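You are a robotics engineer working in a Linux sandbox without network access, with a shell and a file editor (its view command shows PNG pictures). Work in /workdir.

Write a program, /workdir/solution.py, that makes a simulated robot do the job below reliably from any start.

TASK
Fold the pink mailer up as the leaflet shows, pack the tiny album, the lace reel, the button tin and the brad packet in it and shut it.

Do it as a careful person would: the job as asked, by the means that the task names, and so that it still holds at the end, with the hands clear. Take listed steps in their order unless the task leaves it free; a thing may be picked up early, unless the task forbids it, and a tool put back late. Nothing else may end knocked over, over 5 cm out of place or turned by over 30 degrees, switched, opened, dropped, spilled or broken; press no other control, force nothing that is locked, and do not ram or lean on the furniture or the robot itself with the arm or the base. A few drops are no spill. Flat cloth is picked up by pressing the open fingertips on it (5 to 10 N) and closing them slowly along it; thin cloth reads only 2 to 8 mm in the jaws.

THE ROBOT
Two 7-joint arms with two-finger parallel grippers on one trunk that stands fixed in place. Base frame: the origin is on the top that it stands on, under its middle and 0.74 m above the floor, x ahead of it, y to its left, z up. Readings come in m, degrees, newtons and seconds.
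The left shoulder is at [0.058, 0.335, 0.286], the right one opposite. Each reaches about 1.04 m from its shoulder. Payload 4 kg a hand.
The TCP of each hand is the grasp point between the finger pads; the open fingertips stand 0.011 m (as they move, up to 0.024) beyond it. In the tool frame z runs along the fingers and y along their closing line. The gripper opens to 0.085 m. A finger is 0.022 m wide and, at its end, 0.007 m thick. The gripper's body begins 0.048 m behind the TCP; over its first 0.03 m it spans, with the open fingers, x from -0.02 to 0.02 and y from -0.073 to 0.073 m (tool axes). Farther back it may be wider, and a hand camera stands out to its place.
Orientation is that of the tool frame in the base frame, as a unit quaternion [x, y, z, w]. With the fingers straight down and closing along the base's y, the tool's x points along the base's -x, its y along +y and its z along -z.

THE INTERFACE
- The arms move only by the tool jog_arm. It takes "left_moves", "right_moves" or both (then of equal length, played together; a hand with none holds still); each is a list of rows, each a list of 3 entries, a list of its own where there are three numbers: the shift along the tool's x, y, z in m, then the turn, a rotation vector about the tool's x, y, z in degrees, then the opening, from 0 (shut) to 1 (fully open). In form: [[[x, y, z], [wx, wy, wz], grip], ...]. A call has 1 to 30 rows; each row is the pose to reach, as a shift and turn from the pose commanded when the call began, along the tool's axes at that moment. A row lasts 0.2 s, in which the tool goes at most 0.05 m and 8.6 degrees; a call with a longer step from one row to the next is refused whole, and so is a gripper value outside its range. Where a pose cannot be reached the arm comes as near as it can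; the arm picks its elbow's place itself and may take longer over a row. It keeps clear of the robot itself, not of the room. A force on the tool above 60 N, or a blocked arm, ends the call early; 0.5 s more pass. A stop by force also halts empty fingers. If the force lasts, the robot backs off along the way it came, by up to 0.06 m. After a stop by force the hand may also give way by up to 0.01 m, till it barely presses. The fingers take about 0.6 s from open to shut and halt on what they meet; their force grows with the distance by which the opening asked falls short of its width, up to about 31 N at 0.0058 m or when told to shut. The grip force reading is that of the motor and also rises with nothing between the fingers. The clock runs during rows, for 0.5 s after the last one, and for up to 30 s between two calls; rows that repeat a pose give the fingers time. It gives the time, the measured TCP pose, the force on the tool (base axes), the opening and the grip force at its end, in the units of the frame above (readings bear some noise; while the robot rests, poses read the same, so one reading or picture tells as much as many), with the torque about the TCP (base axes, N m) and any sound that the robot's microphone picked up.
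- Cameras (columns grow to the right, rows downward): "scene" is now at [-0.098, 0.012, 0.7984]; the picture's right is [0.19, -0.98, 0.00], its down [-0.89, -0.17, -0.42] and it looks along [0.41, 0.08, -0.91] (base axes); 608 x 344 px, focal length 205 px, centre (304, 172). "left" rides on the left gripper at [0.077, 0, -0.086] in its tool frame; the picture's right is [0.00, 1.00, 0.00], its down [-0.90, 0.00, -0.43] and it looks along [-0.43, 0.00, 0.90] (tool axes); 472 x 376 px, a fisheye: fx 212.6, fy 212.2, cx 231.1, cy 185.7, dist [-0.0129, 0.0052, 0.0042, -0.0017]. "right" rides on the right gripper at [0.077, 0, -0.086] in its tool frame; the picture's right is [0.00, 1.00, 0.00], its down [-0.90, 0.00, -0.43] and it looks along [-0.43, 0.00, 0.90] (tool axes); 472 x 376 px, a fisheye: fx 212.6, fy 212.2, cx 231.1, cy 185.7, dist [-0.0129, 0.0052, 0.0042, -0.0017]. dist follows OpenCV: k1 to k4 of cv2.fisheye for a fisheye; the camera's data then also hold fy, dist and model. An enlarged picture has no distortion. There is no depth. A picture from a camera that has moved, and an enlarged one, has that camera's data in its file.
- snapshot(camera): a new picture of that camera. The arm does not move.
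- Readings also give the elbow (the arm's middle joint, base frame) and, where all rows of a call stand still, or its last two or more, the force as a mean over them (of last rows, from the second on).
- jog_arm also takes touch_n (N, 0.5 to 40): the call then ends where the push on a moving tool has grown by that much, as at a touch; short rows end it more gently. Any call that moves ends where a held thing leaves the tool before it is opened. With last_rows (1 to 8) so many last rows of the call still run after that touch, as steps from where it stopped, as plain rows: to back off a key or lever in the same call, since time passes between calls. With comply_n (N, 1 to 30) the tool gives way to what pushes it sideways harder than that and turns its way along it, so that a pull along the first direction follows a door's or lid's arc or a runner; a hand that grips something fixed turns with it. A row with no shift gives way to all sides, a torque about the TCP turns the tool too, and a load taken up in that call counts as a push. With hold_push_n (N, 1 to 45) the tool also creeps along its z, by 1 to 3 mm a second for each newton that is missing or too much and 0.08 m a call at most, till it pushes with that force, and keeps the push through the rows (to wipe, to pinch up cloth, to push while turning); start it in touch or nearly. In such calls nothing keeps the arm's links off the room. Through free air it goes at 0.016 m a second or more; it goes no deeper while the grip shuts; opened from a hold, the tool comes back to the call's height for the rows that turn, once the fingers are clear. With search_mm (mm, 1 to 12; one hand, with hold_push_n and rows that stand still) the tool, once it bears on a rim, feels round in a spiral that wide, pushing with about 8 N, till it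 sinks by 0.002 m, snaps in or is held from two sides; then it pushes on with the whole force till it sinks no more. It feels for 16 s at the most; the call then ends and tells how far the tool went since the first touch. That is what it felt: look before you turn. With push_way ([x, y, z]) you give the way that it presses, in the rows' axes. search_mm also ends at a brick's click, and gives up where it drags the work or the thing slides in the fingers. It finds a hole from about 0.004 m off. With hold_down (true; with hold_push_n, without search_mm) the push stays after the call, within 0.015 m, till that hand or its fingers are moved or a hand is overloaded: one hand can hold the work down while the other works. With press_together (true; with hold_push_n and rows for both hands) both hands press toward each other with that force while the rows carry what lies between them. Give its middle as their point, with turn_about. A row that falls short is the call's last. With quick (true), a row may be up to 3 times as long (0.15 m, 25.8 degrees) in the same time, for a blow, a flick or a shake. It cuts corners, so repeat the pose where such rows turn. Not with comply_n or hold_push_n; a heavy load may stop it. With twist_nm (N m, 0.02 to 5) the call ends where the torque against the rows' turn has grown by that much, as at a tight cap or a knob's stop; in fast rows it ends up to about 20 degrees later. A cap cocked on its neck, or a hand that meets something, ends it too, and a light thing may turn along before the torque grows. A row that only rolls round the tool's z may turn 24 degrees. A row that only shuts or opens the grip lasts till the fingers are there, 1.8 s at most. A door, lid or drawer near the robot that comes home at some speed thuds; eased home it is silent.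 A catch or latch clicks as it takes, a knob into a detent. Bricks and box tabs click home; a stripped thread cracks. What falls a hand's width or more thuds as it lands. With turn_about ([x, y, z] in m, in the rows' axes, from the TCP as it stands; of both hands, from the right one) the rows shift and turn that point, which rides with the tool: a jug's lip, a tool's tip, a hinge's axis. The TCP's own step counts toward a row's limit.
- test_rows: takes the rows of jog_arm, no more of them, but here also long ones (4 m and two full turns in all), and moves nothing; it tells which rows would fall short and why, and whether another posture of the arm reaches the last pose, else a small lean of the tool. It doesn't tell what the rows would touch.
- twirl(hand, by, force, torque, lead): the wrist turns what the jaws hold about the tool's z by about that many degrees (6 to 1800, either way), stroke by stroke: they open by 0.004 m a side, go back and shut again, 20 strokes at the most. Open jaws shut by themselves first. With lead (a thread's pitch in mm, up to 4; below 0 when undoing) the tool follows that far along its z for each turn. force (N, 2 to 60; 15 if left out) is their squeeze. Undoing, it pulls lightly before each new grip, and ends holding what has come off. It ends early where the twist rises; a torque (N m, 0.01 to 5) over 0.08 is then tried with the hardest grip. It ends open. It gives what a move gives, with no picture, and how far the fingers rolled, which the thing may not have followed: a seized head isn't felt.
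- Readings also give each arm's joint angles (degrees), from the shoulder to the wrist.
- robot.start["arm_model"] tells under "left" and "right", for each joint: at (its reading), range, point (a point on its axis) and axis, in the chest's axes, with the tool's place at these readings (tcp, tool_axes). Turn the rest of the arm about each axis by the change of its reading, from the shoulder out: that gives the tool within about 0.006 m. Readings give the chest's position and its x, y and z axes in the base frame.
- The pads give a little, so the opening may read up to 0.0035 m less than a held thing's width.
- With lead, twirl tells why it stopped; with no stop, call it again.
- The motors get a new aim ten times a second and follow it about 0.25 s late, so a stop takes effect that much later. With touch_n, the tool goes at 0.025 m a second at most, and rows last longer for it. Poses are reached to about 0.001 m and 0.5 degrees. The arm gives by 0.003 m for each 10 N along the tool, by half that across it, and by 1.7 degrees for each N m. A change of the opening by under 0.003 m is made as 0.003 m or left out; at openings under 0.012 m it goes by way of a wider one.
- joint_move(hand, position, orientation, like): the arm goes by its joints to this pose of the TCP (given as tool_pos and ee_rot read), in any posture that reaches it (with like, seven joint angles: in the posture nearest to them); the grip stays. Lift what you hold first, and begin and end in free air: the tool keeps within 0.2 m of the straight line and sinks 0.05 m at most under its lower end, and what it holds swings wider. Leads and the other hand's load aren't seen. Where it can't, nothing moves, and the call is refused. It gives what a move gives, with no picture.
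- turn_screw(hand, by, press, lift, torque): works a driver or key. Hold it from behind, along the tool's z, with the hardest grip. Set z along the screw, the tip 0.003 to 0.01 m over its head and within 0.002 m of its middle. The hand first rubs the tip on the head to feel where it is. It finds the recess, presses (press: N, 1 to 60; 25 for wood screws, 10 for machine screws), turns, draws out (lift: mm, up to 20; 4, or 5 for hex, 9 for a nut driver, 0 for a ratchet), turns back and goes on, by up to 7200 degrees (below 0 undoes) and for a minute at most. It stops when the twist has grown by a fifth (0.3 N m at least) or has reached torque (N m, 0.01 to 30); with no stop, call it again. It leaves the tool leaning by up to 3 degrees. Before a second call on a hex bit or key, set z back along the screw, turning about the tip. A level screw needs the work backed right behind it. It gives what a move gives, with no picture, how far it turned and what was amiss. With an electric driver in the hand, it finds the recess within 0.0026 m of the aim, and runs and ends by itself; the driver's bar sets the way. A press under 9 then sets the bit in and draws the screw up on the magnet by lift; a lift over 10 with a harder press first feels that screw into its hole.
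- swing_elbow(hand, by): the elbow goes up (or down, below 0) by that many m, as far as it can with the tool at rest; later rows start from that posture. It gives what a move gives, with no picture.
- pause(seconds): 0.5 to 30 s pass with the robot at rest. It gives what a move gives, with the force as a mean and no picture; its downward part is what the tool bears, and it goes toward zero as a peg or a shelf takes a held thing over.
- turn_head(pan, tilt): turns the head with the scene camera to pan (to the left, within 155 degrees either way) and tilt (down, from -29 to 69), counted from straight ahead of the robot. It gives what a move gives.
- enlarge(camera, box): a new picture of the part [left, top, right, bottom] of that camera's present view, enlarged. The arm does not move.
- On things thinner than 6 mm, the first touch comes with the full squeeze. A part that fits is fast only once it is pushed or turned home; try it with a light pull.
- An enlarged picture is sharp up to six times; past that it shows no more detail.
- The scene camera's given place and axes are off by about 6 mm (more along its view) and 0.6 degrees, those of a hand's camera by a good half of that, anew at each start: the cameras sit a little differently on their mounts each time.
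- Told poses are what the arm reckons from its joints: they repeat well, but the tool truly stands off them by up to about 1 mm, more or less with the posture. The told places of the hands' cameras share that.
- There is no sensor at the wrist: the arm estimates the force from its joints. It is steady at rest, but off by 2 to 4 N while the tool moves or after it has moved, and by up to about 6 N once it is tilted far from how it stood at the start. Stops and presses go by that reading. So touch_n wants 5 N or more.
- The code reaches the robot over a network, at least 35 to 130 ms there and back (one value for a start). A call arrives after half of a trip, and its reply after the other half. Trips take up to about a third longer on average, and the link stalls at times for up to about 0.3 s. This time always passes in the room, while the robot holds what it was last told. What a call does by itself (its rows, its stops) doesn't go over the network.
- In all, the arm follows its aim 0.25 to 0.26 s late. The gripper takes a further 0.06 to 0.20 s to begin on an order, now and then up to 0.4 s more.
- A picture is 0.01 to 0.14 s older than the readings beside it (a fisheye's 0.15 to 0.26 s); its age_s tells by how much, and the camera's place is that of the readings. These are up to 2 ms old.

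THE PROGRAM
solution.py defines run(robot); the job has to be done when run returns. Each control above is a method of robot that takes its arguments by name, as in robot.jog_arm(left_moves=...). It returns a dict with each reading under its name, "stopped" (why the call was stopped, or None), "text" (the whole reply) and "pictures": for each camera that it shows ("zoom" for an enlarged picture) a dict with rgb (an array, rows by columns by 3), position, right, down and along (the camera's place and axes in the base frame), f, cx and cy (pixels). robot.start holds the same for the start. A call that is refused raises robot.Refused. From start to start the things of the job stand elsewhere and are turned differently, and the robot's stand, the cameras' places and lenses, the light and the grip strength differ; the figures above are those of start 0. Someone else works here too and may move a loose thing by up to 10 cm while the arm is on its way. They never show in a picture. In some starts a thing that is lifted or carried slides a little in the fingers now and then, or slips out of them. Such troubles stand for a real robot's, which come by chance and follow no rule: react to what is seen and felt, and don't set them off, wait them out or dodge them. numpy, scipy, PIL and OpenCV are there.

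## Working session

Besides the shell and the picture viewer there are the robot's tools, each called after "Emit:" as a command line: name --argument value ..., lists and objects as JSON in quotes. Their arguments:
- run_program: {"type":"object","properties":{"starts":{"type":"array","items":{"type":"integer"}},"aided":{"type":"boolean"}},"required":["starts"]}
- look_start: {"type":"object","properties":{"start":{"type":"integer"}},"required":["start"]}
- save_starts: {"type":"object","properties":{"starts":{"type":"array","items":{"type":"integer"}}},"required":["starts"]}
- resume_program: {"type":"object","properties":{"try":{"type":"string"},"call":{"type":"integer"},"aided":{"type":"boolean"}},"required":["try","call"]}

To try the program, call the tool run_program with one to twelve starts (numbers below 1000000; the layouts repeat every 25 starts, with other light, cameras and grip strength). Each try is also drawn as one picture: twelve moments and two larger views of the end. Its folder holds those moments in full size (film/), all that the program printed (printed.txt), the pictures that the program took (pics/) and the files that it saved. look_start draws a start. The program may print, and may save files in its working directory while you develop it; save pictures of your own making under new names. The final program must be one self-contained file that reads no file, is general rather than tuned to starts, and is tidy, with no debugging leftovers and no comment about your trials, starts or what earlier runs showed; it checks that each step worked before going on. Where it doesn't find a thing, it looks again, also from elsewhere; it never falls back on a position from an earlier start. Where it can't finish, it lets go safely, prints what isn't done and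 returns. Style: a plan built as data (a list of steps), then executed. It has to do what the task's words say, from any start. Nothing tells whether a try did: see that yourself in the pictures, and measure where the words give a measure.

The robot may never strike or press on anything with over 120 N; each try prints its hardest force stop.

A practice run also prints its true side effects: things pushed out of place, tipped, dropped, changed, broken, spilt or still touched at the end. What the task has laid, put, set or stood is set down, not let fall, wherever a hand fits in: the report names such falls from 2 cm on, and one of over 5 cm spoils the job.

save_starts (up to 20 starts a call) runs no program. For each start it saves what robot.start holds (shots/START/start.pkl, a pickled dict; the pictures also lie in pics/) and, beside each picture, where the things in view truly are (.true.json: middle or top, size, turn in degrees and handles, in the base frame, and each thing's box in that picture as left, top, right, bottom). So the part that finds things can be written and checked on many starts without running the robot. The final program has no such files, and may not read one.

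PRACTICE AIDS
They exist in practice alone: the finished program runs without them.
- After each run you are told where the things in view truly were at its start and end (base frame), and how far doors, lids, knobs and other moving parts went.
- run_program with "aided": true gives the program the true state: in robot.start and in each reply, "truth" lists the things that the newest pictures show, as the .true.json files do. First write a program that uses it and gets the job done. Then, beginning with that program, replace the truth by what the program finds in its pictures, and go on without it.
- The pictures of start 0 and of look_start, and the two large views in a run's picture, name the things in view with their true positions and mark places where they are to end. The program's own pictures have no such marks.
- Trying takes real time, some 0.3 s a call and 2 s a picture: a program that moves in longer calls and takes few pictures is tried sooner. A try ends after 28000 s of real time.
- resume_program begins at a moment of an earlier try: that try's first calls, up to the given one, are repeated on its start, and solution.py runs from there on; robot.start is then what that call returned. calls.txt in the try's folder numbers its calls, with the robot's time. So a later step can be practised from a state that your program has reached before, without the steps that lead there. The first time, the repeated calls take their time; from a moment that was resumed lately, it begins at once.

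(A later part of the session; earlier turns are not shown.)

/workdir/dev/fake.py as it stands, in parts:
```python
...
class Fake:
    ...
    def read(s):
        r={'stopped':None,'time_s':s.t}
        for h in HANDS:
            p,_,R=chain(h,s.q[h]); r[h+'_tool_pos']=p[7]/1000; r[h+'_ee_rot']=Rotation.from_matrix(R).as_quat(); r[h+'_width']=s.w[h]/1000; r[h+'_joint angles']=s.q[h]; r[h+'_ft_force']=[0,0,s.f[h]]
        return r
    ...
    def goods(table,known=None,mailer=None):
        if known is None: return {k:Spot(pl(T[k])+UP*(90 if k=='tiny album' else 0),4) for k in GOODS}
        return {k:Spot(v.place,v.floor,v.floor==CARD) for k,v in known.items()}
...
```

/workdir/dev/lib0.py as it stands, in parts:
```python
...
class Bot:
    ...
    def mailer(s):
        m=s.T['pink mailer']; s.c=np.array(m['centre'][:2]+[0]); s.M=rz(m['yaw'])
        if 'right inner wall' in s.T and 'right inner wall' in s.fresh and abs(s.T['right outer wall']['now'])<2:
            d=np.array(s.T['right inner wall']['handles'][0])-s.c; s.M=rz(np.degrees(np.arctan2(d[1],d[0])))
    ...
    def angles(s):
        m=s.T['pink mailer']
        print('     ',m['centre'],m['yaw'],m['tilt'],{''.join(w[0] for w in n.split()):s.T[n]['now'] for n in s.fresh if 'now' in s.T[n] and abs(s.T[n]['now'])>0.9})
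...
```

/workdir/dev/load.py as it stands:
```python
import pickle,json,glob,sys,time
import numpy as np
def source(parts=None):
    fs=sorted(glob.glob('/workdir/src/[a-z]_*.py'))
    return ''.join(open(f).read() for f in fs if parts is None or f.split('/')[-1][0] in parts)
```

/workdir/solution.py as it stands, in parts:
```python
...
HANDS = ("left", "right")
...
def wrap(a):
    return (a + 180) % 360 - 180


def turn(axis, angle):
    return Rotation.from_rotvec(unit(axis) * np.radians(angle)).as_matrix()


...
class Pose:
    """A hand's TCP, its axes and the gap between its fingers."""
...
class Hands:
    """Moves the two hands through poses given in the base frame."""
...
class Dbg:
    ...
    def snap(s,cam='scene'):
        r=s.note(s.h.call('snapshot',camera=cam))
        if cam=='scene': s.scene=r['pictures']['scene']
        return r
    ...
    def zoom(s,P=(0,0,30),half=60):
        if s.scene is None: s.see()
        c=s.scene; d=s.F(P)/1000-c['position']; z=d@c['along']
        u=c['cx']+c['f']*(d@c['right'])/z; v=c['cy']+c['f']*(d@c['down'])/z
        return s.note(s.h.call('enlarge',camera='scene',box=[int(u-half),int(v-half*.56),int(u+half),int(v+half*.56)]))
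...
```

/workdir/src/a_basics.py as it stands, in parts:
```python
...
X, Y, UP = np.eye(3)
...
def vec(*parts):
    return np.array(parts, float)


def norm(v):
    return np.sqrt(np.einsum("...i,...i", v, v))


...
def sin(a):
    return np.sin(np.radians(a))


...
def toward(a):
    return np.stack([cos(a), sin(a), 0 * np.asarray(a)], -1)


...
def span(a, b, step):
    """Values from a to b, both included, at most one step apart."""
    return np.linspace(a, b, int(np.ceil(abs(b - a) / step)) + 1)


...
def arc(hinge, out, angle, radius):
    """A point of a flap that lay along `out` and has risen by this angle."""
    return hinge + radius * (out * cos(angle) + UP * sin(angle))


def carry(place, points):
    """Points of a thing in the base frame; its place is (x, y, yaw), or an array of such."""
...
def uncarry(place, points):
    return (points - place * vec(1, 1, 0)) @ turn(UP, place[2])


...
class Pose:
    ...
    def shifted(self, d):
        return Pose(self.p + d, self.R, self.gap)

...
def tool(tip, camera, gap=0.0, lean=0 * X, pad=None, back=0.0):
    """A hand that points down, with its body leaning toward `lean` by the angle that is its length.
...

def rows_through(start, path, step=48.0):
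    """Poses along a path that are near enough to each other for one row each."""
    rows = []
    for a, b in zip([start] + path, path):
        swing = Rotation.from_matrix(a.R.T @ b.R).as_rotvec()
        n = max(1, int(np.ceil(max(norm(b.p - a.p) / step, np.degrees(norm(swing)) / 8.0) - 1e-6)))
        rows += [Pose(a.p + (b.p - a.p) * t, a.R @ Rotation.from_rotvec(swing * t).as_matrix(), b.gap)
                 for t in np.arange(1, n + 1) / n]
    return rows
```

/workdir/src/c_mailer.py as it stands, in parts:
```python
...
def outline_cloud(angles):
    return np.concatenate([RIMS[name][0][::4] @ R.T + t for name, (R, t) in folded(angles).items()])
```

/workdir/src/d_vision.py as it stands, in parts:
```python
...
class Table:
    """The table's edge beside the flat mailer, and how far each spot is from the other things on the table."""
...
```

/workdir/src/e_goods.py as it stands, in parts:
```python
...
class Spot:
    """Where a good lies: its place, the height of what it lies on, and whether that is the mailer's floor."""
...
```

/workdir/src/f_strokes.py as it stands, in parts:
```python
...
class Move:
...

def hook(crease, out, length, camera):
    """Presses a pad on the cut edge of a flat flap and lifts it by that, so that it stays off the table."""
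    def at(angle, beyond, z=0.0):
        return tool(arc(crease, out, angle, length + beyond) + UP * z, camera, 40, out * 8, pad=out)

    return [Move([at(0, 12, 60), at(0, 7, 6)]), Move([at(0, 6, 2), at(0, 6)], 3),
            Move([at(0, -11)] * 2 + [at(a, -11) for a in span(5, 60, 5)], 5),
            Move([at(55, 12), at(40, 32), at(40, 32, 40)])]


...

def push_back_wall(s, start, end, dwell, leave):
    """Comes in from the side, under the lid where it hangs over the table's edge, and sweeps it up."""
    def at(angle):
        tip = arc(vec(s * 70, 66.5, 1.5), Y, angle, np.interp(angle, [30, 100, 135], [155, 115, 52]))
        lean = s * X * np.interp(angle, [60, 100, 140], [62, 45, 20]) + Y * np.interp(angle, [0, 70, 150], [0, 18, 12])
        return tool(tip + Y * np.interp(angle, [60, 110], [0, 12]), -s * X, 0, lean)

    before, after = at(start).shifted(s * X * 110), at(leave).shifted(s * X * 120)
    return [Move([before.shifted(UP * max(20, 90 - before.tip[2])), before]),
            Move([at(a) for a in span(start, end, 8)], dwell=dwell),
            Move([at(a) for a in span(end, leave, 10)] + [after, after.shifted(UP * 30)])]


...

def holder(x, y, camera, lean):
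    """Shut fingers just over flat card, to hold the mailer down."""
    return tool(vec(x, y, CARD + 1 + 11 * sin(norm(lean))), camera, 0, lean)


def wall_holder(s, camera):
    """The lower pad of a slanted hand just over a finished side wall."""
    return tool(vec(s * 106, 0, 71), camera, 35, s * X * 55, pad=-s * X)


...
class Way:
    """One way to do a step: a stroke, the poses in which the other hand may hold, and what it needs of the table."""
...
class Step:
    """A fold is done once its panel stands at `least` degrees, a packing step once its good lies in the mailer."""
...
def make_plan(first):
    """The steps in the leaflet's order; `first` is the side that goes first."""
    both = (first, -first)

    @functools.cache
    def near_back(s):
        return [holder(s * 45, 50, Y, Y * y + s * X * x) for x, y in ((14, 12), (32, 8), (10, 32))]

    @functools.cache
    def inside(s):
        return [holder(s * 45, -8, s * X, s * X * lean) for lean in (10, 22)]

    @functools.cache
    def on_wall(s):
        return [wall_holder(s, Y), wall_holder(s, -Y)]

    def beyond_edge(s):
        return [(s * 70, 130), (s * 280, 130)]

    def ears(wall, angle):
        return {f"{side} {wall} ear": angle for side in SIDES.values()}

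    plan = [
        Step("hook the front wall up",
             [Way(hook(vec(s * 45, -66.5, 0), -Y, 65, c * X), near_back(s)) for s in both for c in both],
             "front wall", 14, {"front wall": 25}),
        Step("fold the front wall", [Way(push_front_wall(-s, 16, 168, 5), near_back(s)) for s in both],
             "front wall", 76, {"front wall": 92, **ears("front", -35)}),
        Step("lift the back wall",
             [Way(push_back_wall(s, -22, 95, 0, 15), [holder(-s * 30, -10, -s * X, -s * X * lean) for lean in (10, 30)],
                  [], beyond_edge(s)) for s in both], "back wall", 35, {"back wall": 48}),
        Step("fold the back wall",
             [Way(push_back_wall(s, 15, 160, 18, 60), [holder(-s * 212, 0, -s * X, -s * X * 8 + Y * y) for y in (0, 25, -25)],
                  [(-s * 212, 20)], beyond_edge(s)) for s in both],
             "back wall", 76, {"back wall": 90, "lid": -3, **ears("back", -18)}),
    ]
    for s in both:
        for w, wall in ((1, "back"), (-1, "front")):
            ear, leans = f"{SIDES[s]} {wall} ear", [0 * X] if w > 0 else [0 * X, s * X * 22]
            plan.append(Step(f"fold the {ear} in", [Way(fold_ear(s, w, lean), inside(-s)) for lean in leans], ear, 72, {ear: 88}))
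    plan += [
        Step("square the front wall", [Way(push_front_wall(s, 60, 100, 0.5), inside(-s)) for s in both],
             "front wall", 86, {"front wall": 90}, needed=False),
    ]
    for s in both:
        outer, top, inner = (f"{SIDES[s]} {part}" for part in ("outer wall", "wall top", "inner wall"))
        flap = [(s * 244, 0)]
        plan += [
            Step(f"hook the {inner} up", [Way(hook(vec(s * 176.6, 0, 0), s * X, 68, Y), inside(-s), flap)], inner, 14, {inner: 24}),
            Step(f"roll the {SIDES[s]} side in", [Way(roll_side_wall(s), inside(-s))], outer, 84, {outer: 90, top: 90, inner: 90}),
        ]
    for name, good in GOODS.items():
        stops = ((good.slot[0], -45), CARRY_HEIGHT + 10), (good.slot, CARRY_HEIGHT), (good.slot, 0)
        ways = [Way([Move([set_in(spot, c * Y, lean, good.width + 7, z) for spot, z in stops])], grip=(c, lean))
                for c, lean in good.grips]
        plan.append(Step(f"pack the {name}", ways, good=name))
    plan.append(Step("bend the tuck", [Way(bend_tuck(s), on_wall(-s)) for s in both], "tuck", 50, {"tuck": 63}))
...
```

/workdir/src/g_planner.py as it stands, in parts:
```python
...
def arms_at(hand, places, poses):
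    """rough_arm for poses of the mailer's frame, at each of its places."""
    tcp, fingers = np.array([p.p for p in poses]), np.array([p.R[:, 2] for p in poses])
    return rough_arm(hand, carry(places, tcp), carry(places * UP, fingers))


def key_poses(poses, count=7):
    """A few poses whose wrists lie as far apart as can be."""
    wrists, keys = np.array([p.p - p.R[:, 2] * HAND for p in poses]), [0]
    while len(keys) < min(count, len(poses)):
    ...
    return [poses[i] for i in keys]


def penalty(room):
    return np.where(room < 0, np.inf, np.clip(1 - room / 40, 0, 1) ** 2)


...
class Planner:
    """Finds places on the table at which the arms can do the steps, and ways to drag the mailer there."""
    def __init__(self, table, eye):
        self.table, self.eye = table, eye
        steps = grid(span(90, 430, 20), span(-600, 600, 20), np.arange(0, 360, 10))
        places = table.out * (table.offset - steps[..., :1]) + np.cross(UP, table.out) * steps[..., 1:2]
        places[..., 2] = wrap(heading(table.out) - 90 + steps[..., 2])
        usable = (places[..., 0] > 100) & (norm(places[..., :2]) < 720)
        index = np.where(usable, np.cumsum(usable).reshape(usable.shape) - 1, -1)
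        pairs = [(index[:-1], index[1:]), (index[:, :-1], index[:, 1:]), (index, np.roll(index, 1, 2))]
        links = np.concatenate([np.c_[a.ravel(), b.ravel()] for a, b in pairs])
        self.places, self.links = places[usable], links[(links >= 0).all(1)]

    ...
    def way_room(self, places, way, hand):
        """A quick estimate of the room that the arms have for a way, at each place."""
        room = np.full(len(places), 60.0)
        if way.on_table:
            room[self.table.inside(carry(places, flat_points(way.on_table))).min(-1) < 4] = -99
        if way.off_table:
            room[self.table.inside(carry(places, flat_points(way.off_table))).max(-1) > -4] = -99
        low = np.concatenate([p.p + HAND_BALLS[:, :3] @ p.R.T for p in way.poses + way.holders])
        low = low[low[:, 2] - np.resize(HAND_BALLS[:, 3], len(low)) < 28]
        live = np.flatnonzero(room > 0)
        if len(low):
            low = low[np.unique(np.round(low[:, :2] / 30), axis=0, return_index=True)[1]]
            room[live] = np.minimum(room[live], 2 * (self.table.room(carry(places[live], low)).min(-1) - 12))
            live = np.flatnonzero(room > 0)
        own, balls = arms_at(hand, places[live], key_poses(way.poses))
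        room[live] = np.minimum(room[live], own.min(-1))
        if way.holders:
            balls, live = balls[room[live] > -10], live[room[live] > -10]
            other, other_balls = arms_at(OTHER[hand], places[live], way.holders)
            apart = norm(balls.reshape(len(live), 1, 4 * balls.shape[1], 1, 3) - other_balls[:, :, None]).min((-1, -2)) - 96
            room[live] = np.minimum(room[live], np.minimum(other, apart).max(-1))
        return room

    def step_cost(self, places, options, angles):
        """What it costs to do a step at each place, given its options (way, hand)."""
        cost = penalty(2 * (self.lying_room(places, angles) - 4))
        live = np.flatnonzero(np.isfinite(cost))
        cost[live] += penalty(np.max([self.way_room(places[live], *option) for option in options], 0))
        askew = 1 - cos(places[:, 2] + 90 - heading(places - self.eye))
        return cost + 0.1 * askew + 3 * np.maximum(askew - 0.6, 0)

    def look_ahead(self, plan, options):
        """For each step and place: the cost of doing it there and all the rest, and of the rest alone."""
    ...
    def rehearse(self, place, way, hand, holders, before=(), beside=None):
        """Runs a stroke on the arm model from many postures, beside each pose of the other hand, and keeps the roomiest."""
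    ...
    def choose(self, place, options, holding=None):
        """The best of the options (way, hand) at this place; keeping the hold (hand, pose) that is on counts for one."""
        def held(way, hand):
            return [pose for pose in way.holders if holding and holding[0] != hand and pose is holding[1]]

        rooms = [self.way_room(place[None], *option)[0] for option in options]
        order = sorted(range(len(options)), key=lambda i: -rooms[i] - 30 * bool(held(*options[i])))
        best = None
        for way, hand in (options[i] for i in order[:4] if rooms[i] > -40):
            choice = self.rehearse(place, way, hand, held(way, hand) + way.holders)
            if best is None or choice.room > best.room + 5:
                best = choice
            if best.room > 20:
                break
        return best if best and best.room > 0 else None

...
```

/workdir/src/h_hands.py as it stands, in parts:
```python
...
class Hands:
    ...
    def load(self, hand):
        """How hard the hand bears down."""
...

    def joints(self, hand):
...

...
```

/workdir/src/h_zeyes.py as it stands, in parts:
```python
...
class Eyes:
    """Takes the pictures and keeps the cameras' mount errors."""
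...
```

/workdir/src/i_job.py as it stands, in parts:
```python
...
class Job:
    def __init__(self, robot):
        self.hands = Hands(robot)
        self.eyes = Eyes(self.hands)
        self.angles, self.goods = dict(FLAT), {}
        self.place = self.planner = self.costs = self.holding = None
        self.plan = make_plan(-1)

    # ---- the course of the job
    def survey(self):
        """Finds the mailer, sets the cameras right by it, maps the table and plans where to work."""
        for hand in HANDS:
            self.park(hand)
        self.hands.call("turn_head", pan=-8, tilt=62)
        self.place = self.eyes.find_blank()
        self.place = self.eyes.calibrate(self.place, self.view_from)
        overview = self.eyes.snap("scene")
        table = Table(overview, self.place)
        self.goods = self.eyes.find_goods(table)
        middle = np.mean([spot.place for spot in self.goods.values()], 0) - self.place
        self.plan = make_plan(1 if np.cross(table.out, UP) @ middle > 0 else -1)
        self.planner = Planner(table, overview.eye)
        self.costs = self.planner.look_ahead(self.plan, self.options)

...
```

```bash
cd /workdir; python3 - <<'EOF'
p='src/a_basics.py'; s=open(p).read()
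s=s.replace('''def rows_through(''','''def against(point, normal, camera, lean):
    """Shut fingers whose end just touches a surface here."""
    pose = tool(point, camera, 0, lean)
    return pose.shifted(normal * (abs(normal @ pose.R[:, :2]) @ (11, 8)))


def rows_through(''')
open(p,'w').write(s)
p='src/f_strokes.py'; s=open(p).read()
a=s.index('def hook('); b=s.index('def push_back_wall')
s=s[:a]+'''def hook(crease, out, length, camera, end, slant=0 * X):
    """Presses a pad on the cut edge of a flat flap and lifts it by that, so that it stays off the table."""
    def at(angle, beyond, z=0.0):
        tip = arc(crease, out, angle, length + beyond) + UP * (z + 11 * sin(norm(slant)))
        return tool(tip, camera, 40, out * 8 + slant, pad=out)

    return [Move([at(0, 12, 60), at(0, 7, 6)]), Move([at(0, 6, 2), at(0, 6)], 3),
            Move([at(0, -11)] * 2 + [at(a, -11) for a in span(5, end, 5)], 5),
            Move([at(a, -11) for a in span(end, 60, 10)] + [at(55, 12), at(50, 32), at(50, 32, 40)], 20)]


def push_front_wall(s, x, aside, outward, start, end, dwell):
    def at(angle, radius=50):
        lean = s * X * aside - Y * max(outward, np.interp(angle, [60, 130], [22, 0]))
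        normal = arc(0 * X, -Y, angle - 90, 1)
        return against(arc(vec(s * x, -66.5, 1.5), -Y, angle, radius) + normal * 1.5, normal, s * X, lean)

    outside = at(start).shifted(-Y * 25)
    return [Move([outside.shifted(UP * 70), outside]), Move([at(a) for a in span(start, end, 10)], 20, dwell),
            Move([at(a) for a in span(end, 70, 15)] + [at(70, 100)])]


'''+s[b:]
a=s.index('def holder('); b=s.index('def wall_holder')
s=s[:a]+'''@functools.cache
def holders(x, y, ways, leans):
    """Shut fingers just over flat card, to hold the mailer down, leaning these ways by these angles."""
    return [against(vec(x, y, CARD + 1), UP, toward(way), toward(way) * lean) for lean in leans for way in ways]


'''+s[b:]
a=s.index('    @functools.cache\n    def near_back'); b=s.index('    @functools.cache\n    def on_wall')
s=s[:a]+'''    def near_back(s):
        return holders(s * 45, 50, (90, 45, 135, 0, 180), (16, 33))

    def inside(s, x=45, y=-8):
        return holders(s * x, y, (90 - s * 90,), (10, 22))

'''+s[b:]
a=s.index('    plan = [\n'); b=s.index('        Step("lift the back')
s=s[:a]+'''    front_pushes = ((60, 15, 0), (60, 10, 25), (50, 35, 12), (10, 0, 0), (10, 0, 28))
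    plan = [
        Step("hook the front wall up",
             [Way(hook(vec(s * 45, -66.5, 0), -Y, 65, c * X, 110), near_back(s)) for s in both for c in both],
             "front wall", 36, {"front wall": 52}),
        Step("fold the front wall",
             [Way(push_front_wall(-s, *push, 30, 172, 5), near_back(s)) for push in front_pushes for s in both],
             "front wall", 76, {"front wall": 92, **ears("front", -35)}),
'''+s[b:]
s=s.replace("""[Way(push_back_wall(s, -22, 95, 0, 15), [holder(-s * 30, -10, -s * X, -s * X * lean) for lean in (10, 30)],
                  [], beyond_edge(s)) for s in both]""","""[Way(push_back_wall(s, -22, 95, 0, 15), inside(-s, 30, -10), [], beyond_edge(s)) for s in both]""")
s=s.replace("""[holder(-s * 212, 0, -s * X, -s * X * 8 + Y * y) for y in (0, 25, -25)],
""","""holders(-s * 212, 0, (90 + s * 90, 90, -90), (8, 25)),
""")
s=s.replace("push_front_wall(s, 60, 100, 0.5)","push_front_wall(s, 60, 15, 0, 60, 102, 0.5)")
s=s.replace("s * X, 68, Y), inside","s * X, 68, Y, 60), inside")
open(p,'w').write(s)
p='src/g_planner.py'; s=open(p).read()
s=s.replace("span(90, 430, 20)","span(70, 430, 20)")
# rank holders
a=s.index("        own, balls = arms_at(hand, places[live], key_poses"); b=s.index("    def step_cost")
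s=s[:a]+'''        room[live] = np.minimum(room[live], arms_at(hand, places[live], key_poses(way.poses))[0].min(-1))
        if way.holders:
            live = live[room[live] > -10]
            room[live] = np.minimum(room[live], holder_rooms(places[live], way, hand).max(-1))
        return room

'''+s[b:]
s=s.replace('''def penalty(room):''','''def holder_rooms(places, way, hand):
    """A quick estimate, for each place and holder, of the room that the other arm has."""
    balls = arms_at(hand, places, key_poses(way.poses))[1]
    room, other = arms_at(OTHER[hand], places, way.holders)
    return np.minimum(room, norm(balls.reshape(len(places), 1, 4 * balls.shape[1], 1, 3) - other[:, :, None]).min((-1, -2)) - 96)


def penalty(room):''')
s=s.replace('''            choice = self.rehearse(place, way, hand, held(way, hand) + way.holders)
''','''            ranks = np.argsort(-np.minimum(holder_rooms(place[None], way, hand)[0], 60), kind="stable") if way.holders else []
            choice = self.rehearse(place, way, hand, held(way, hand) + [way.holders[i] for i in ranks[:4]])
''').replace("order[:4]","order[:6]")
open(p,'w').write(s)
EOF
cat > dev/dryall.sh <<'EOF'
export OMP_NUM_THREADS=1 OPENBLAS_NUM_THREADS=1
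python3 dev/fake.py 0 1 2 3 4 5 6 7 8 9 10 11 > /tmp/f1.txt 2>&1 &
python3 dev/fake.py 12 13 14 15 16 17 18 19 20 21 22 24 > /tmp/f2.txt 2>&1; wait
cat /tmp/f1.txt /tmp/f2.txt | python3 -c "
import sys,re
t=sys.stdin.read().replace('\n  DRAG',' |')
bad=[]
for l in t.split('\n'):
    if '!!' in l: m=re.findall(r'(?:self|other|box) (-?\d+)',l); bad.append(l.split()[1][0]+l.split()[2][0]+'/'.join(m)); continue
    l=re.sub(r' \w+:[LR](2\d|[3-9]\d|1\d\d)(/(2\d|[3-9]\d|1\d\d))?(?= |$)','.',l).replace(', ',',').replace(' -> ','>').replace(' room ',' r')
    print(l,'!!' if bad else '',' '.join(bad[:4])); bad=[]
"
EOF
bash dev/dryall.sh
```

```text
0 [312,-195,128] edge 492 cpu 13+17 sim 541 flights 87..  | r-1/0 n2 r27>[403,-359,-90].........  | r1/0 n2 r45>[422,21,-90]......  | r1/0 n2 r45>[422,-159,-90]. frwi:R19.  
1 [270,-137,56] edge 442 cpu 10+18 sim 587 flights 104..  | l1/0 n3 r25>[312,-140,-80]..  | r-1/22 n2 r51>[372,-420,-100].. frbei:R19....  | r-1/22 n2 r36>[372,60,-80]......  | l1/0 n2 r36>[372,-220,-80]..  | l1/0 n2 r54>[372,-220,-120].  
2 [346,-187,83] edge 492 cpu 12+17 sim 534 flights 86..  | r1/0 n2 r27>[403,-360,-90].........  | r1/0 n2 r29>[422,0,-60].....  | r1/0 n2 r29>[423,-120,-80]. flwi:L17..  
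3 [372,-248,125] edge 542 cpu 15+16 sim 551 flights 87..  | r-1/0 n2 r27>[453,-238,-90].........  | r1/0 n4 r65>[451,142,-90].........  
4 [289,-185,80] edge 443 cpu 10+17 sim 611 flights 115..  | r1/0 n3 r14>[351,-421,-90].......  | r1/22 n3 r71>[351,-421,-110]..  | r1/22 n2 r34>[231,-461,-80] rrsi:R13  | r1/22 n2 r38>[372,-261,-80].......  | l1/0 n3 r54>[372,-261,-130]. !! fl7/84/3 fl106/110/-1 fl44/46/-3
5 [250,-165,53] edge 442 cpu 10+20 sim 586 flights 104..  | l1/0 n2 r27>[312,-140,-80]..  | r-1/22 n2 r51>[372,-420,-100].. frbei:R19....  | r-1/22 n2 r49>[372,60,-80]......  | l1/0 n2 r49>[372,-220,-80]..  | l1/0 n2 r54>[372,-220,-120].  
6 [204,-138,143] edge 442 cpu 11+19 sim 586 flights 92..  | r-1/0 n2 r28>[354,-134,-99]....  | r-1/22 n2 r51>[379,-414,-99].....  | r1/0 n3 r49>[371,66,-79]......  | r1/0 n2 r53>[374,-114,-99].  | r1/0 n2 r25>[370,106,-79]..  
7 [244,-297,88] edge 442 cpu 10+19 sim 577 flights 105..  | r1/22 n2 r38>[333,-419,-90].......  | r1/22 n2 r49>[353,-419,-110]..  | r-1/22 n2 r32>[372,-39,-40].....  | l1/0 n2 r32>[372,-239,-80]...  | l1/0 n2 r54>[372,-219,-120].  
8 [255,-185,75] edge 493 cpu 12+17 sim 549 flights 99..  | r1/0 n4 r15>[404,-359,-90].........  | r1/0 n2 r36>[423,-59,-50].....  | r1/0 n2 r36>[423,-119,-80]. flwi:L17..  
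9 [273,-261,69] edge 440 cpu 10+20 sim 583 flights 104..  | r1/0 n2 r27>[350,-420,-90].......  | r1/22 n3 r67>[350,-420,-110]..  | r1/22 n2 r50>[250,-460,-80] rrsi:R13  | r1/22 n2 r51>[370,-260,-80].......  | l1/0 n3 r54>[370,-260,-130].  
10 [200,-165,-176] edge 442 cpu 12+23 sim 591 flights 102..  | l-1/0 n2 r19>[354,-298,-100]....  | r-1/22 n2 r41>[374,-418,-100] frbei:R19....  | r1/22 n2 r40>[235,-459,-80] rrsi:R13  | r1/22 n2 r40>[374,-278,-90].......  | r-1/22 n2 r54>[373,-258,-130].  
11 [169,-81,37] edge 342 cpu 8+18 sim 579 flights 91..  | l1/0 n3 r20>[348,-7,-115]... flfei:L14  | r-1/0 n3 r25>[362,7,-65]..  | r-1/0 n3 r25>[376,-7,-135].. hriwu:L6  | r-1/0 n2 r40>[432,106,-95]......... !! fl8/-25/96 fl80/-25/89 fl135/-45/124
12 [299,-174,65] edge 492 cpu 13+17 sim 533 flights 87..  | r1/0 n5 r15>[400,-362,-90].........  | r1/0 n2 r41>[422,-83,-50].....  | r1/0 n2 r41>[421,-123,-80]. flwi:L18..  
13 [298,-162,100] edge 494 cpu 12+17 sim 556 flights 93..  | r-1/0 n2 r27>[401,-364,-91].........  | r1/0 n2 r51>[424,16,-91]......  | r1/0 n2 r51>[423,-124,-81] flwi:L19..  
14 [213,-74,62] edge 340 cpu 7+16 sim 588 flights 98..  | l1/0 n3 r22>[332,-23,-115] lbw:R19 fbw:R16. flfei:L8  | r-1/0 n2 r25>[346,-9,-65]. frfei:R11  | r-1/0 n4 r22>[375,-9,-135].. hriwu:L6  | r-1/0 n2 r30>[432,104,-95]......... !! fl8/-24/96 fl80/-24/90 fl135/-44/124
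15 [322,-129,98] edge 541 cpu 15+15 sim 530 flights 86..  | r-1/0 n2 r14>[452,-258,-90].........  | r1/0 n2 r49>[472,-178,-70] rrsi:R14........  
16 [317,-195,88] edge 442 cpu 9+18 sim 615 flights 110..  | r-1/0 n6 r20>[351,-202,-90].. flbei:L12.  | r-1/22 n2 r32>[370,-422,-100] frbei:R18....  | r1/0 n3 r32>[372,-62,-40] rrsi:R17....  | l1/0 n2 r32>[371,-222,-80]...  | l1/0 n2 r54>[371,-222,-120]. !! fl101/288/-16 fl101/288/-16
17 [257,-251,97] edge 441 cpu 10+18 sim 584 flights 100..  | l-1/0 n2 r30>[351,-100,-110]....  | r-1/22 n2 r51>[371,-420,-100] frbei:R18....  | r-1/0 n3 r40>[371,260,-90]........  | r-1/0 n2 r40>[371,260,-50].  
18 [254,-181,-27] edge 392 cpu 7+3 sim 15 flights 6 FAIL no place was found from which to hook the front wall up  
19 [214,-178,79] edge 442 cpu 11+21 sim 595 flights 102..  | l-1/0 n3 r28>[352,-179,-100].. flbei:L18 flfei:L18  | r-1/22 n2 r30>[373,-419,-100] frbei:R19....  | r1/0 n3 r40>[372,-59,-40] rrsi:R18....  | l1/0 n2 r40>[372,-259,-90]...  | l1/0 n2 r54>[372,-259,-130].  
20 [360,-261,118] edge 542 cpu 14+18 sim 525 flights 77..  | r-1/0 n2 r27>[453,-259,-90].........  | r-1/0 n3 r29>[471,221,-80].........  
21 [358,-247,144] edge 539 cpu 13+16 sim 507 flights 80..  | r-1/0 n2 r27>[452,-255,-89].........  | r1/0 n2 r49>[471,-175,-69] rrsi:R14........  
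22 [245,-171,112] edge 442 cpu 11+20 sim 616 flights 109..  | r-1/0 n2 r30>[353,-98,-110]....  | r-1/22 n2 r34>[375,-417,-100] frbei:R19....  | r1/0 n3 r30>[372,-37,-40].....  | l1/0 n2 r30>[374,-257,-90]...  | l1/0 n2 r54>[374,-257,-130]. !! jl38/-24/99 fl38/-48/112 fl42/-67/125 fl42/-52/175
24 [205,-105,106] edge 444 cpu 12+20 sim 595 flights 107..  | r-1/0 n2 r20>[354,-100,-110]....  | r-1/22 n2 r49>[374,-420,-100].....  | r1/0 n6 r25>[374,40,-50].....  | l1/0 n2 r25>[374,-220,-80]...  | l1/0 n2 r54>[374,-220,-120]. !! jr123/-18/99 jr99/-16/99 jl22/-38/99 fl22/-62/86
  
```

```bash
cd /workdir; cat > dev/aid.py <<'EOF'


# ================= development harness
import pickle, os, time as _time
_T = {}; _FRESH = []; _N = [0]; _LOG = []
_call = Hands.call
def _c(self, name, **a):
    _N[0] += 1
    try: r = _call(self, name, **a)
    except self.robot.Refused as x:
        print('   REFUSED', name, str(x)[:200]); raise
    if r.get('truth') and r.get('pictures') and name in ('snapshot', 'enlarge'):
        _FRESH[:] = []
        for t in r['truth']:
            n = t['name'].replace('pink mailer ', '').replace('lid wing', 'wing').replace('tuck flap', 'tuck'); _T[n] = t; _FRESH.append(n)
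    if r.get('heard'): print('   heard', _N[0], r['heard'])
    if r.get('stopped') and 'left the tool' not in r['stopped']: print('   stopped', _N[0], name, r['stopped'][:160])
    for k in r:
        if 'out of reach' in k: print('   reach', _N[0], k[:120], str(r[k])[:160])
    return r
Hands.call = _c
def true_place():
    V = {'front wall': (0, -66.5), 'back wall': (0, 66.4), 'right outer wall': (108.4, 0), 'left outer wall': (-108.4, 0)}
    A = [(0, 0)]; B = [_T['pink mailer']['centre'][:2]]
    for n in _FRESH:
        if n in V: A.append(V[n]); B.append(_T[n]['pivot'][:2])
    A = np.array(A); B = np.array(B) * 1000; a = A - A.mean(0); c = B - B.mean(0)
    th = np.degrees(np.arctan2((a[:, 0] * c[:, 1] - a[:, 1] * c[:, 0]).sum(), (a * c).sum())) if len(A) > 3 else _T['pink mailer']['yaw']
    return vec(*(B.mean(0) - turn(UP, th)[:2, :2] @ A.mean(0)), th)
def true_goods(mailer):
    out = {}
    for k in GOODS:
        if k in _T:
            t = _T[k]; p = vec(1000 * t['centre'][0], 1000 * t['centre'][1], t['yaw'] + (90 if k == 'tiny album' else 0))
            z = 1000 * t['centre'][2] - GOODS[k].height / 2
            inside = mailer is not None and (abs(uncarry(mailer, p * vec(1, 1, 0))[:2]) < (95, 60)).all()
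            out[k] = Spot(p, CARD if inside else (4 if z > 2 else 0), bool(inside))
    return out
def short(n): return ''.join(w[0] for w in n.split() if w != 'the')
_SHOTS = []
_picture = Eyes.picture
def _p(self, data, camera):
    p = _picture(self, data, camera)
    _SHOTS.append(dict(data=dict(data), camera=camera, mount=self.mounts[camera].copy(), joints={h: self.hands.joints(h) for h in HANDS},
                       truth={k: _T[k] for k in _FRESH}, place=true_place() if 'pink mailer' in _FRESH else None, n=_N[0]))
    return p
Eyes.picture = _p
def dump(kind, **k):
    with open('log.pkl', 'ab') as f: pickle.dump(dict(kind=kind, shots=list(_SHOTS), all_truth=dict(_T), **k), f)
    _SHOTS.clear()
_track, _goods, _cal = Eyes.track, Eyes.find_goods, Eyes.calibrate
def track(self, place, angles, step=None, anywhere=False):
    _SHOTS.clear()
    if MODE == 'truth':
        self.zoom(carry(place, outline_cloud(angles)), 40)
        seen = true_place(), {n: _T[n]['now'] if n in _FRESH and 'now' in _T[n] else (step.leaves.get(n, angles[n]) if step else angles[n]) for n in angles}
    else: seen = _track(self, place, angles, step, anywhere)
    dump('track', place=place, angles=angles, step=step and step.name, seen=seen, heard=self.hands.heard, overview=self.overview.data)
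    if MODE != 'truth' and 'pink mailer' in _T:
        if seen is None: print('   track: none', _N[0])
        else:
            e = seen[0] - true_place(); e[2] = wrap(e[2])
            off = ' '.join(f"{short(n)} {seen[1][n]:.0f}/{_T[n]['now']:.0f}" for n in _FRESH if n in angles and abs(seen[1][n] - _T[n]['now']) > (7 if step and n == step.panel else 20) and step)
            if norm(e * vec(1, 1, 2)) > 2.5 or off: print('   track', _N[0], 'error', e.round(1), off)
    return seen
def find_goods(self, table, known=None, mailer=None):
    _SHOTS.clear()
    if MODE == 'truth':
        self.snap('scene'); seen = {**(known or {}), **true_goods(mailer and mailer[0] if isinstance(mailer, tuple) else mailer)}
        if not any(s.packed for s in seen.values()) or True: self.zoom(np.array([s.place * vec(1, 1, 0) for s in seen.values() if not s.packed] or [mailer * vec(1, 1, 0)]), 70)
    else:
        seen = _goods(self, table, known, mailer)
        for k, t in true_goods(None).items():
            if k in seen and k in _FRESH:
                e = seen[k].place - t.place; e[2] = 0 if GOODS[k].round else (e[2] + 90) % 180 - 90
                if norm(e * vec(1, 1, .5)) > 3 + 5 * seen[k].packed: print('   goods', _N[0], k, 'error', e.round(1))
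    dump('goods', known=known and {k: vars(v) for k, v in known.items()}, mailer=mailer, seen={k: vars(v) for k, v in seen.items()}, overview=self.overview.data)
    return seen
def calibrate(self, place, view_from):
    _SHOTS.clear(); p = _cal(self, place, view_from); dump('cal', seen=p)
    if 'pink mailer' in _T: e = p - true_place(); e[2] = wrap(e[2]); print('calibrated: error', e.round(1), 'mount', self.mounts['scene'].round(1))
    return p
Eyes.track, Eyes.find_goods, Eyes.calibrate = track, find_goods, calibrate
class _Stop(Exception): pass
_settle, _fold, _drag, _pack = Job.settle, Job.fold, Job.drag, Job.pack
def settle(self, step):
    hold = self.holding and (self.holding[0], vars(self.holding[1]))
    tab = dict(vars(self.planner.table))
    with open(f'state_{_N[0]}.pkl', 'wb') as f:
        pickle.dump(dict(place=self.place, angles=self.angles, goods={k: vars(v) for k, v in self.goods.items()}, table=tab, hold=hold, mounts=self.eyes.mounts,
                         first=self.first, aim={h: vars(p) for h, p in self.hands.aim.items()}, T=dict(_T), n=_N[0]), f)
    if STOP and STOP in step.name: raise _Stop()
    self._n0 = _N[0]
    return _settle(self, step)
def state(self):
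    return ' '.join(f"{short(n)}={_T[n]['now']:.0f}" for n in self.angles if n in _FRESH and abs(_T[n].get('now', 0)) > 2.5 and abs(_T[n]['now'] - 90) > 1.5)
def fold(self, step, choice, attempt):
    p0 = self.place
    try: return _fold(self, step, choice, attempt)
    finally: print(f"#{self._n0} t={self.hands.now['time_s']:.0f} {short(step.name)} {choice.hand[0].upper()}{choice.room:.0f} w{[w is choice.way for w in step.ways].index(True)} -> {self.angles[step.panel]:.0f} moved {(self.place - p0).round().astype(int).tolist()} {state(self)}")
def drag(self, pinch, path):
    try: return _drag(self, pinch, path)
    finally: print(f"#{self._n0} t={self.hands.now['time_s']:.0f} DRAG {pinch} n{len(path)} to {path[-1].round().astype(int).tolist()} miss {(self.place - path[-1]).round().astype(int).tolist()} {state(self)}")
def pack(self, step):
    try: return _pack(self, step)
    finally:
        t = true_goods(self.place).get(step.good)
        print(f"#{self._n0} t={self.hands.now['time_s']:.0f} {step.name} {self.goods[step.good].packed if step.good in self.goods else None}", t and (uncarry(self.place, t.place * vec(1, 1, 0))[:2] - GOODS[step.good].slot).round(1), t and round((t.place[2] - self.place[2] + 90) % 180 - 90))
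Job.settle, Job.fold, Job.drag, Job.pack = settle, fold, drag, pack
if RESUME:
    def survey(self):
        s = pickle.load(open(RESUME, 'rb')); _N[0] = s['n']; _T.update(s['T'])
        self.place, self.angles, self.goods = s['place'], s['angles'], {k: Spot(**v) for k, v in s['goods'].items()}
        self.eyes.mounts = s['mounts']; self.hands.aim = {h: Pose(**p) for h, p in s['aim'].items()}
        table = Table.__new__(Table); vars(table).update(s['table'])
        self.holding = s['hold'] and (s['hold'][0], Pose(**s['hold'][1]))
        self.first = s['first']; self.plan = make_plan(self.first)
        if self.holding:
            for st in self.plan:
                for w in st.ways:
                    for p in w.holders:
                        if np.allclose(p.p, self.holding[1].p) and np.allclose(p.R, self.holding[1].R): self.holding = (self.holding[0], p)
        self.planner = Planner(table, self.eyes.snap('scene').eye); self.costs = self.planner.look_ahead(self.plan, self.options)
    Job.survey = survey
_run = run
def run(robot):
    try: _run(robot)
    except _Stop: print('stopped for the test')
EOF
cat > dev/build.py <<'EOF'
# python3 dev/build.py [truth|vision [stop|-] [run-prefix call]]
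exec(open('/workdir/dev/load.py').read())
s=source(); A=sys.argv[1:]
if A:
    res=glob.glob(f'/workdir/runs/{A[2]}*/**/state_{A[3]}.pkl',recursive=True)[0] if len(A)>2 else None
    s+=f"\nMODE={A[0]!r}; STOP={A[1] if len(A)>1 and A[1]!='-' else None!r}; RESUME={res!r}\n"+open('/workdir/dev/aid.py').read()
compile(s,'s','exec'); open('/workdir/solution.py','w').write(s); print(len(s.split('\n')),'lines')
EOF
python3 - <<'EOF'
p='src/i_job.py'; s=open(p).read()
s=s.replace("        self.plan = make_plan(-1)\n","        self.first, self.plan = -1, make_plan(-1)\n")
s=s.replace("        self.plan = make_plan(1 if np.cross(table.out, UP) @ middle > 0 else -1)\n","        self.first = 1 if np.cross(table.out, UP) @ middle > 0 else -1\n        self.plan = make_plan(self.first)\n")
open(p,'w').write(s)
EOF
python3 dev/build.py truth; ls runs | tail -3; ls runs/$(ls runs | tail -1)
```

```text
1706 lines
072_start13
073_start13
074_start13
calls.txt
film
film.png
moves.pkl
pics
printed.txt
solution.py
```

Emit:
run_program --starts '[20]' --aided true

```text
start 20: the program ran to its end; ended at 1159 s after 526 calls; force stops 2, the hardest at 63 N; side effects: none; picture: runs/075_start20/film.png
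truly, at the start (base frame, m): pink mailer middle [0.36, -0.261, 0.002], turned 118.0 degrees; tiny album middle [0.319, 0.209, 0.014], turned -99.0 degrees; pink mailer inside top [0.357, -0.263, 0.003], turned 118.0 degrees; lace reel middle [0.302, 0.126, 0.014], turned -102.0 degrees; button tin middle [0.221, 0.229, 0.014], turned -110.0 degrees; brad packet middle [0.205, 0.149, 0.013], turned -106.0 degrees; pink mailer front wall middle [0.448, -0.214, 0.002], turned to 0.0 degrees (shut 90.0, open 0.0); pink mailer left front ear middle [0.51, -0.334, 0.002], turned to -0.0 degrees (shut 90.0, open 0.0); pink mailer right front ear middle [0.383, -0.096, 0.002], turned to -0.0 degrees (shut 90.0, open 0.0); pink mailer left outer wall middle [0.427, -0.385, 0.002], turned to 0.0 degrees (shut 90.0, open 0.0); pink mailer left wall top middle [0.443, -0.417, 0.002], turned to 0.0 degrees (shut 90.0, open 0.0); pink mailer right outer wall middle [0.294, -0.136, 0.002], turned to 0.0 degrees (shut 90.0, open 0.0); pink mailer left inner wall middle [0.46, -0.448, 0.002], turned to 0.0 degrees (shut 90.0, open 0.0); pink mailer back wall middle [0.273, -0.307, 0.002], turned to -0.0 degrees (shut 90.0, open 0.0); pink mailer right wall top middle [0.277, -0.105, 0.002], turned to 0.0 degrees (shut 90.0, open 0.0); wooden goods platter middle [0.262, 0.18, 0.005], turned -102.0 degrees
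truly, at the end (base frame, m): pink mailer middle [0.478, -0.023, 0.002], turned -80.0 degrees; tiny album middle [0.319, 0.209, 0.014], turned -99.0 degrees; pink mailer inside top [0.482, -0.022, 0.003], turned -80.0 degrees; lace reel middle [0.302, 0.126, 0.014], turned -102.0 degrees; button tin middle [0.221, 0.229, 0.014], turned -110.0 degrees; brad packet middle [0.205, 0.149, 0.013], turned -106.0 degrees; pink mailer right lid wing middle [0.561, -0.132, 0.132], turned to 0.1 degrees (shut 90.0, open 0.0); pink mailer left lid wing middle [0.518, 0.107, 0.132], turned to 7.2 degrees (shut 90.0, open 0.0); pink mailer right wall top middle [0.505, -0.178, 0.048], turned to 36.7 degrees (shut 90.0, open 0.0); pink mailer right inner wall middle [0.5, -0.152, 0.068], turned to 69.5 degrees (shut 90.0, open 0.0); pink mailer left inner wall middle [0.449, 0.148, 0.051], turned to 72.9 degrees (shut 90.0, open 0.0)
truly, parts that move: pink mailer front wall turns from 90 (shut) to 0 (open) degrees: 0 at the start, 0 to 160 on the way, 91.7 at the end; pink mailer left front ear turns from 90 (shut) to 0 (open) degrees: -0 at the start, -74.5 to 155.3 on the way, 88.4 at the end; pink mailer right front ear turns from 90 (shut) to 0 (open) degrees: -0 at the start, -74.5 to 156.1 on the way, 88.2 at the end; pink mailer left outer wall turns from 90 (shut) to 0 (open) degrees: 0 at the start, -0.1 to 90.9 on the way, 13.2 at the end; pink mailer left wall top turns from 90 (shut) to 0 (open) degrees: 0 at the start, 0 to 32.4 on the way, 12.5 at the end; pink mailer right outer wall turns from 90 (shut) to 0 (open) degrees: 0 at the start, -0.2 to 90.4 on the way, 41.2 at the end; pink mailer left inner wall turns from 90 (shut) to 0 (open) degrees: 0 at the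 start, 0 to 130.3 on the way, 72.9 at the end; pink mailer back wall turns from 90 (shut) to 0 (open) degrees: -0 at the start, -0.8 to 147 on the way, 86.7 at the end
t hand): the force on the tool passed its limit at 60 N (the readings are from after the stop); the commanded pose is now the measured one
#143 t=331 frfei R42 w1 -> -40 moved [0, 0, 0] fw=83 bw=83 lbe=88 lw=19 rfe=-40 rbe=86
fold the right front ear in: stopped in row 5 (right hand): the force on the tool passed its limit at 60 N (the readings are from after the stop); the commanded pose is now the measured one
#147 t=344 frfei R43 w1 -> 5 moved [25, 14, 33] fw=92 bw=78 lbe=87 lw=18 rfe=5 rbe=85
#152 t=357 frfei R56 w0 -> 20 moved [-15, 58, 6] fw=92 bw=76 lbe=87 rfe=20 rbe=85
#157 t=371 frfei R45 w0 -> 90 moved [-1, 1, 1] fw=88 bw=76 lbe=87 rbe=76
#162 t=390 DRAG ('right', 1, 0) n2 to [473, -218, -90] miss [0, 0, 0] bw=76 lbe=87 rbe=76
#162 t=441 fbw L77 w0 -> 90 moved [-36, -5, 10] lbe=87 lw=19 rbe=76
#184 t=468 hliwu L81 w0 -> 23 moved [2, 7, 1] bw=86 l=10 liw=23 lw=19 rbe=76
#198 t=485 DRAG ('right', 1, 0) n5 to [452, -38, -90] miss [-1, 0, 0] bw=85 l=10 lfe=88 lw=19 rbe=76
#198 t=550 rlsi L45 w0 -> 90 moved [2, 4, 0] bw=73 l=9 lbe=88 rbe=76
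#237 t=595 fbw L79 w0 -> 87 moved [-46, -7, 12] bw=87 lbe=88 lw=5 rbe=76
#250 t=613 hriwu R93 w0 -> 0 moved [11, -44, 2] lbe=87 low=42 lwt=14 liw=67 lw=7 rbe=76
hook the right inner wall up: the mailer has been moved
#255 t=630 DRAG ('right', 1, 0) n3 to [452, -38, -90] miss [-1, 0, 0] bw=84 l=10 liw=67 rbe=76
#255 t=683 rlsi L46 w0 -> 90 moved [1, 1, 0] fw=92 bw=84 l=10 lbe=88 rbe=76
#289 t=717 hriwu R85 w0 -> 24 moved [0, 0, 0] fw=92 bw=83 l=10 lbe=88 low=12 lwt=14 liw=76 riw=24
#306 t=775 rlsi L45 w0 -> 90 moved [1, 1, 0] bw=83 l=10 rbe=76 riw=24
#332 t=831 rrsi R18 w0 -> 90 moved [6, -2, 2] bw=84 l=9 lbe=87 low=12 lwt=13 liw=74 lw=7
#357 t=890 rlsi L43 w0 -> 90 moved [2, 6, 2] bw=83 l=9 rbe=85 row=51 rwt=36 riw=69
   stopped 519 jog_arm stopped in row 9 (right hand): the force on the tool passed its limit at 63 N (the readings are from after the stop); the commanded pose is now the measured one
#384 t=1150 rrsi R21 w0 -> 90 moved [17, 10, 6] fw=92 l=9 lfe=88 lbe=87 low=13 lwt=12 liw=73 rfe=88 rwt=37
roll the right side in: stopped in row 9 (right hand): the force on the tool passed its limit at 63 N (the readings are from after the stop); the commanded pose is now the measured one
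Stopped: could not roll the left side in.
Not done: roll the left side in; pack the tiny album; pack the lace reel; pack the button tin; pack the brad packet; bend the tuck; fold the left wing in; fold the right wing in; shut the lid
```

```bash
cd /workdir; head -40 runs/075*/printed.txt | cut -c1-220; tail -5 runs/075*/calls.txt; ls runs/075* | head -50 | tr '\n' ' '
```

```text
calibrated: error [0.7 0.3 0. ] mount [-5.8 -2.1 -2.7 -0.2  0.5  0.1]
#18 t=73 hfwu R24 w0 -> 51 moved [-2, -8, 0] fw=51
#32 t=108 ffw R24 w2 -> 93 moved [0, -1, 0] fw=93 lfe=-41 rfe=-41
   reach 47 left hand out of reach, approached as far as the arm can row 4 (row 4: the arm would meet the other arm; short by 0.01 m and 0.0 degrees)
   REFUSED joint_move it found no way there; nothing moved
   REFUSED joint_move it found no way there; nothing moved
   REFUSED joint_move it found no way there; nothing moved
   REFUSED joint_move it found no way there; nothing moved
   REFUSED joint_move it found no way there; nothing moved
   REFUSED joint_move it found no way there; nothing moved
   REFUSED joint_move it found no way there; nothing moved
   REFUSED joint_move it found no way there; nothing moved
   reach 64 right hand out of reach, approached as far as the arm can row 15 (row 15: the arm would meet the other arm; short by 0.006 m and 9.0 degrees)
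   reach 65 right hand out of reach, approached as far as the arm can row 6 (row 6: the arm would meet the other arm; short by 0.025 m and 0.0 degrees)
#46 t=137 DRAG ('right', -1, 0) n2 to [453, -278, -90] miss [-37, 6, -66] lfe=-41 rfe=-41
lift the back wall: right hand out of reach, approached as far as the arm can
   REFUSED joint_move it found no way there; nothing moved
   REFUSED joint_move it found no way there; nothing moved
   REFUSED joint_move it found no way there; nothing moved
   REFUSED joint_move it found no way there; nothing moved
#66 t=158 DRAG ('right', -1, 0) n2 to [453, -278, -90] miss [0, 0, 0] lfe=-40 rfe=-41
#66 t=185 lbw L30 w0 -> 40 moved [4, -2, -2] bw=40 lfe=-40 lw=20 rfe=-40
#93 t=223 fbw L54 w0 -> 90 moved [0, 0, 0] lbe=-12 lw=20 rfe=-40 rbe=-12
#105 t=262 flbei L50 w0 -> 86 moved [-1, -2, 1] bw=83 lbe=86 rfe=-40 rbe=-12
#119 t=278 flfei L56 w0 -> 89 moved [0, 0, 0] bw=83 lbe=69 lw=19 rfe=-40 rbe=-12
#124 t=294 flbei L50 w0 -> 88 moved [0, 0, 0] fw=83 bw=80 lbe=88 lw=19 rfe=-40 rbe=-12
#130 t=325 frbei R35 w0 -> 86 moved [1, -1, 0] fw=83 bw=83 lbe=88 rbe=86
   stopped 145 jog_arm stopped in row 5 (right hand): the force on the tool passed its limit at 60 N (the readings are from after the stop); the commanded pose is now the measured one
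#143 t=331 frfei R42 w1 -> -40 moved [0, 0, 0] fw=83 bw=83 lbe=88 lw=19 rfe=-40 rbe=86
fold the right front ear in: stopped in row 5 (right hand): the force on the tool passed its limit at 60 N (the readings are from after the stop); the commanded pose is now the measured one
#147 t=344 frfei R43 w1 -> 5 moved [25, 14, 33] fw=92 bw=78 lbe=87 lw=18 rfe=5 rbe=85
#152 t=357 frfei R56 w0 -> 20 moved [-15, 58, 6] fw=92 bw=76 lbe=87 rfe=20 rbe=85
#157 t=371 frfei R45 w0 -> 90 moved [-1, 1, 1] fw=88 bw=76 lbe=87 rbe=76
#162 t=390 DRAG ('right', 1, 0) n2 to [473, -218, -90] miss [0, 0, 0] bw=76 lbe=87 rbe=76
#162 t=441 fbw L77 w0 -> 90 moved [-36, -5, 10] lbe=87 lw=19 rbe=76
#184 t=468 hliwu L81 w0 -> 23 moved [2, 7, 1] bw=86 l=10 liw=23 lw=19 rbe=76
#198 t=485 DRAG ('right', 1, 0) n5 to [452, -38, -90] miss [-1, 0, 0] bw=85 l=10 lfe=88 lw=19 rbe=76
#198 t=550 rlsi L45 w0 -> 90 moved [2, 4, 0] bw=73 l=9 lbe=88 rbe=76
#237 t=595 fbw L79 w0 -> 87 moved [-46, -7, 12] bw=87 lbe=88 lw=5 rbe=76
#250 t=613 hriwu R93 w0 -> 0 moved [11, -44, 2] lbe=87 low=42 lwt=14 liw=67 lw=7 rbe=76
510 1149.6 s enlarge
511 1151.1 s jog_arm
512 1152.8 s joint_move
513 1156.0 s joint_move
514 1159.2 s joint_move
calls.txt film film.png log.pkl pics printed.txt solution.py state_105.pkl state_119.pkl state_124.pkl state_130.pkl state_143.pkl state_147.pkl state_152.pkl state_157.pkl state_162.pkl state_18.pkl state_184.pkl state_198.pkl state_237.pkl state_250.pkl state_255.pkl state_289.pkl state_306.pkl state_32.pkl state_332.pkl state_357.pkl state_384.pkl state_46.pkl state_66.pkl state_93.pkl 
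```

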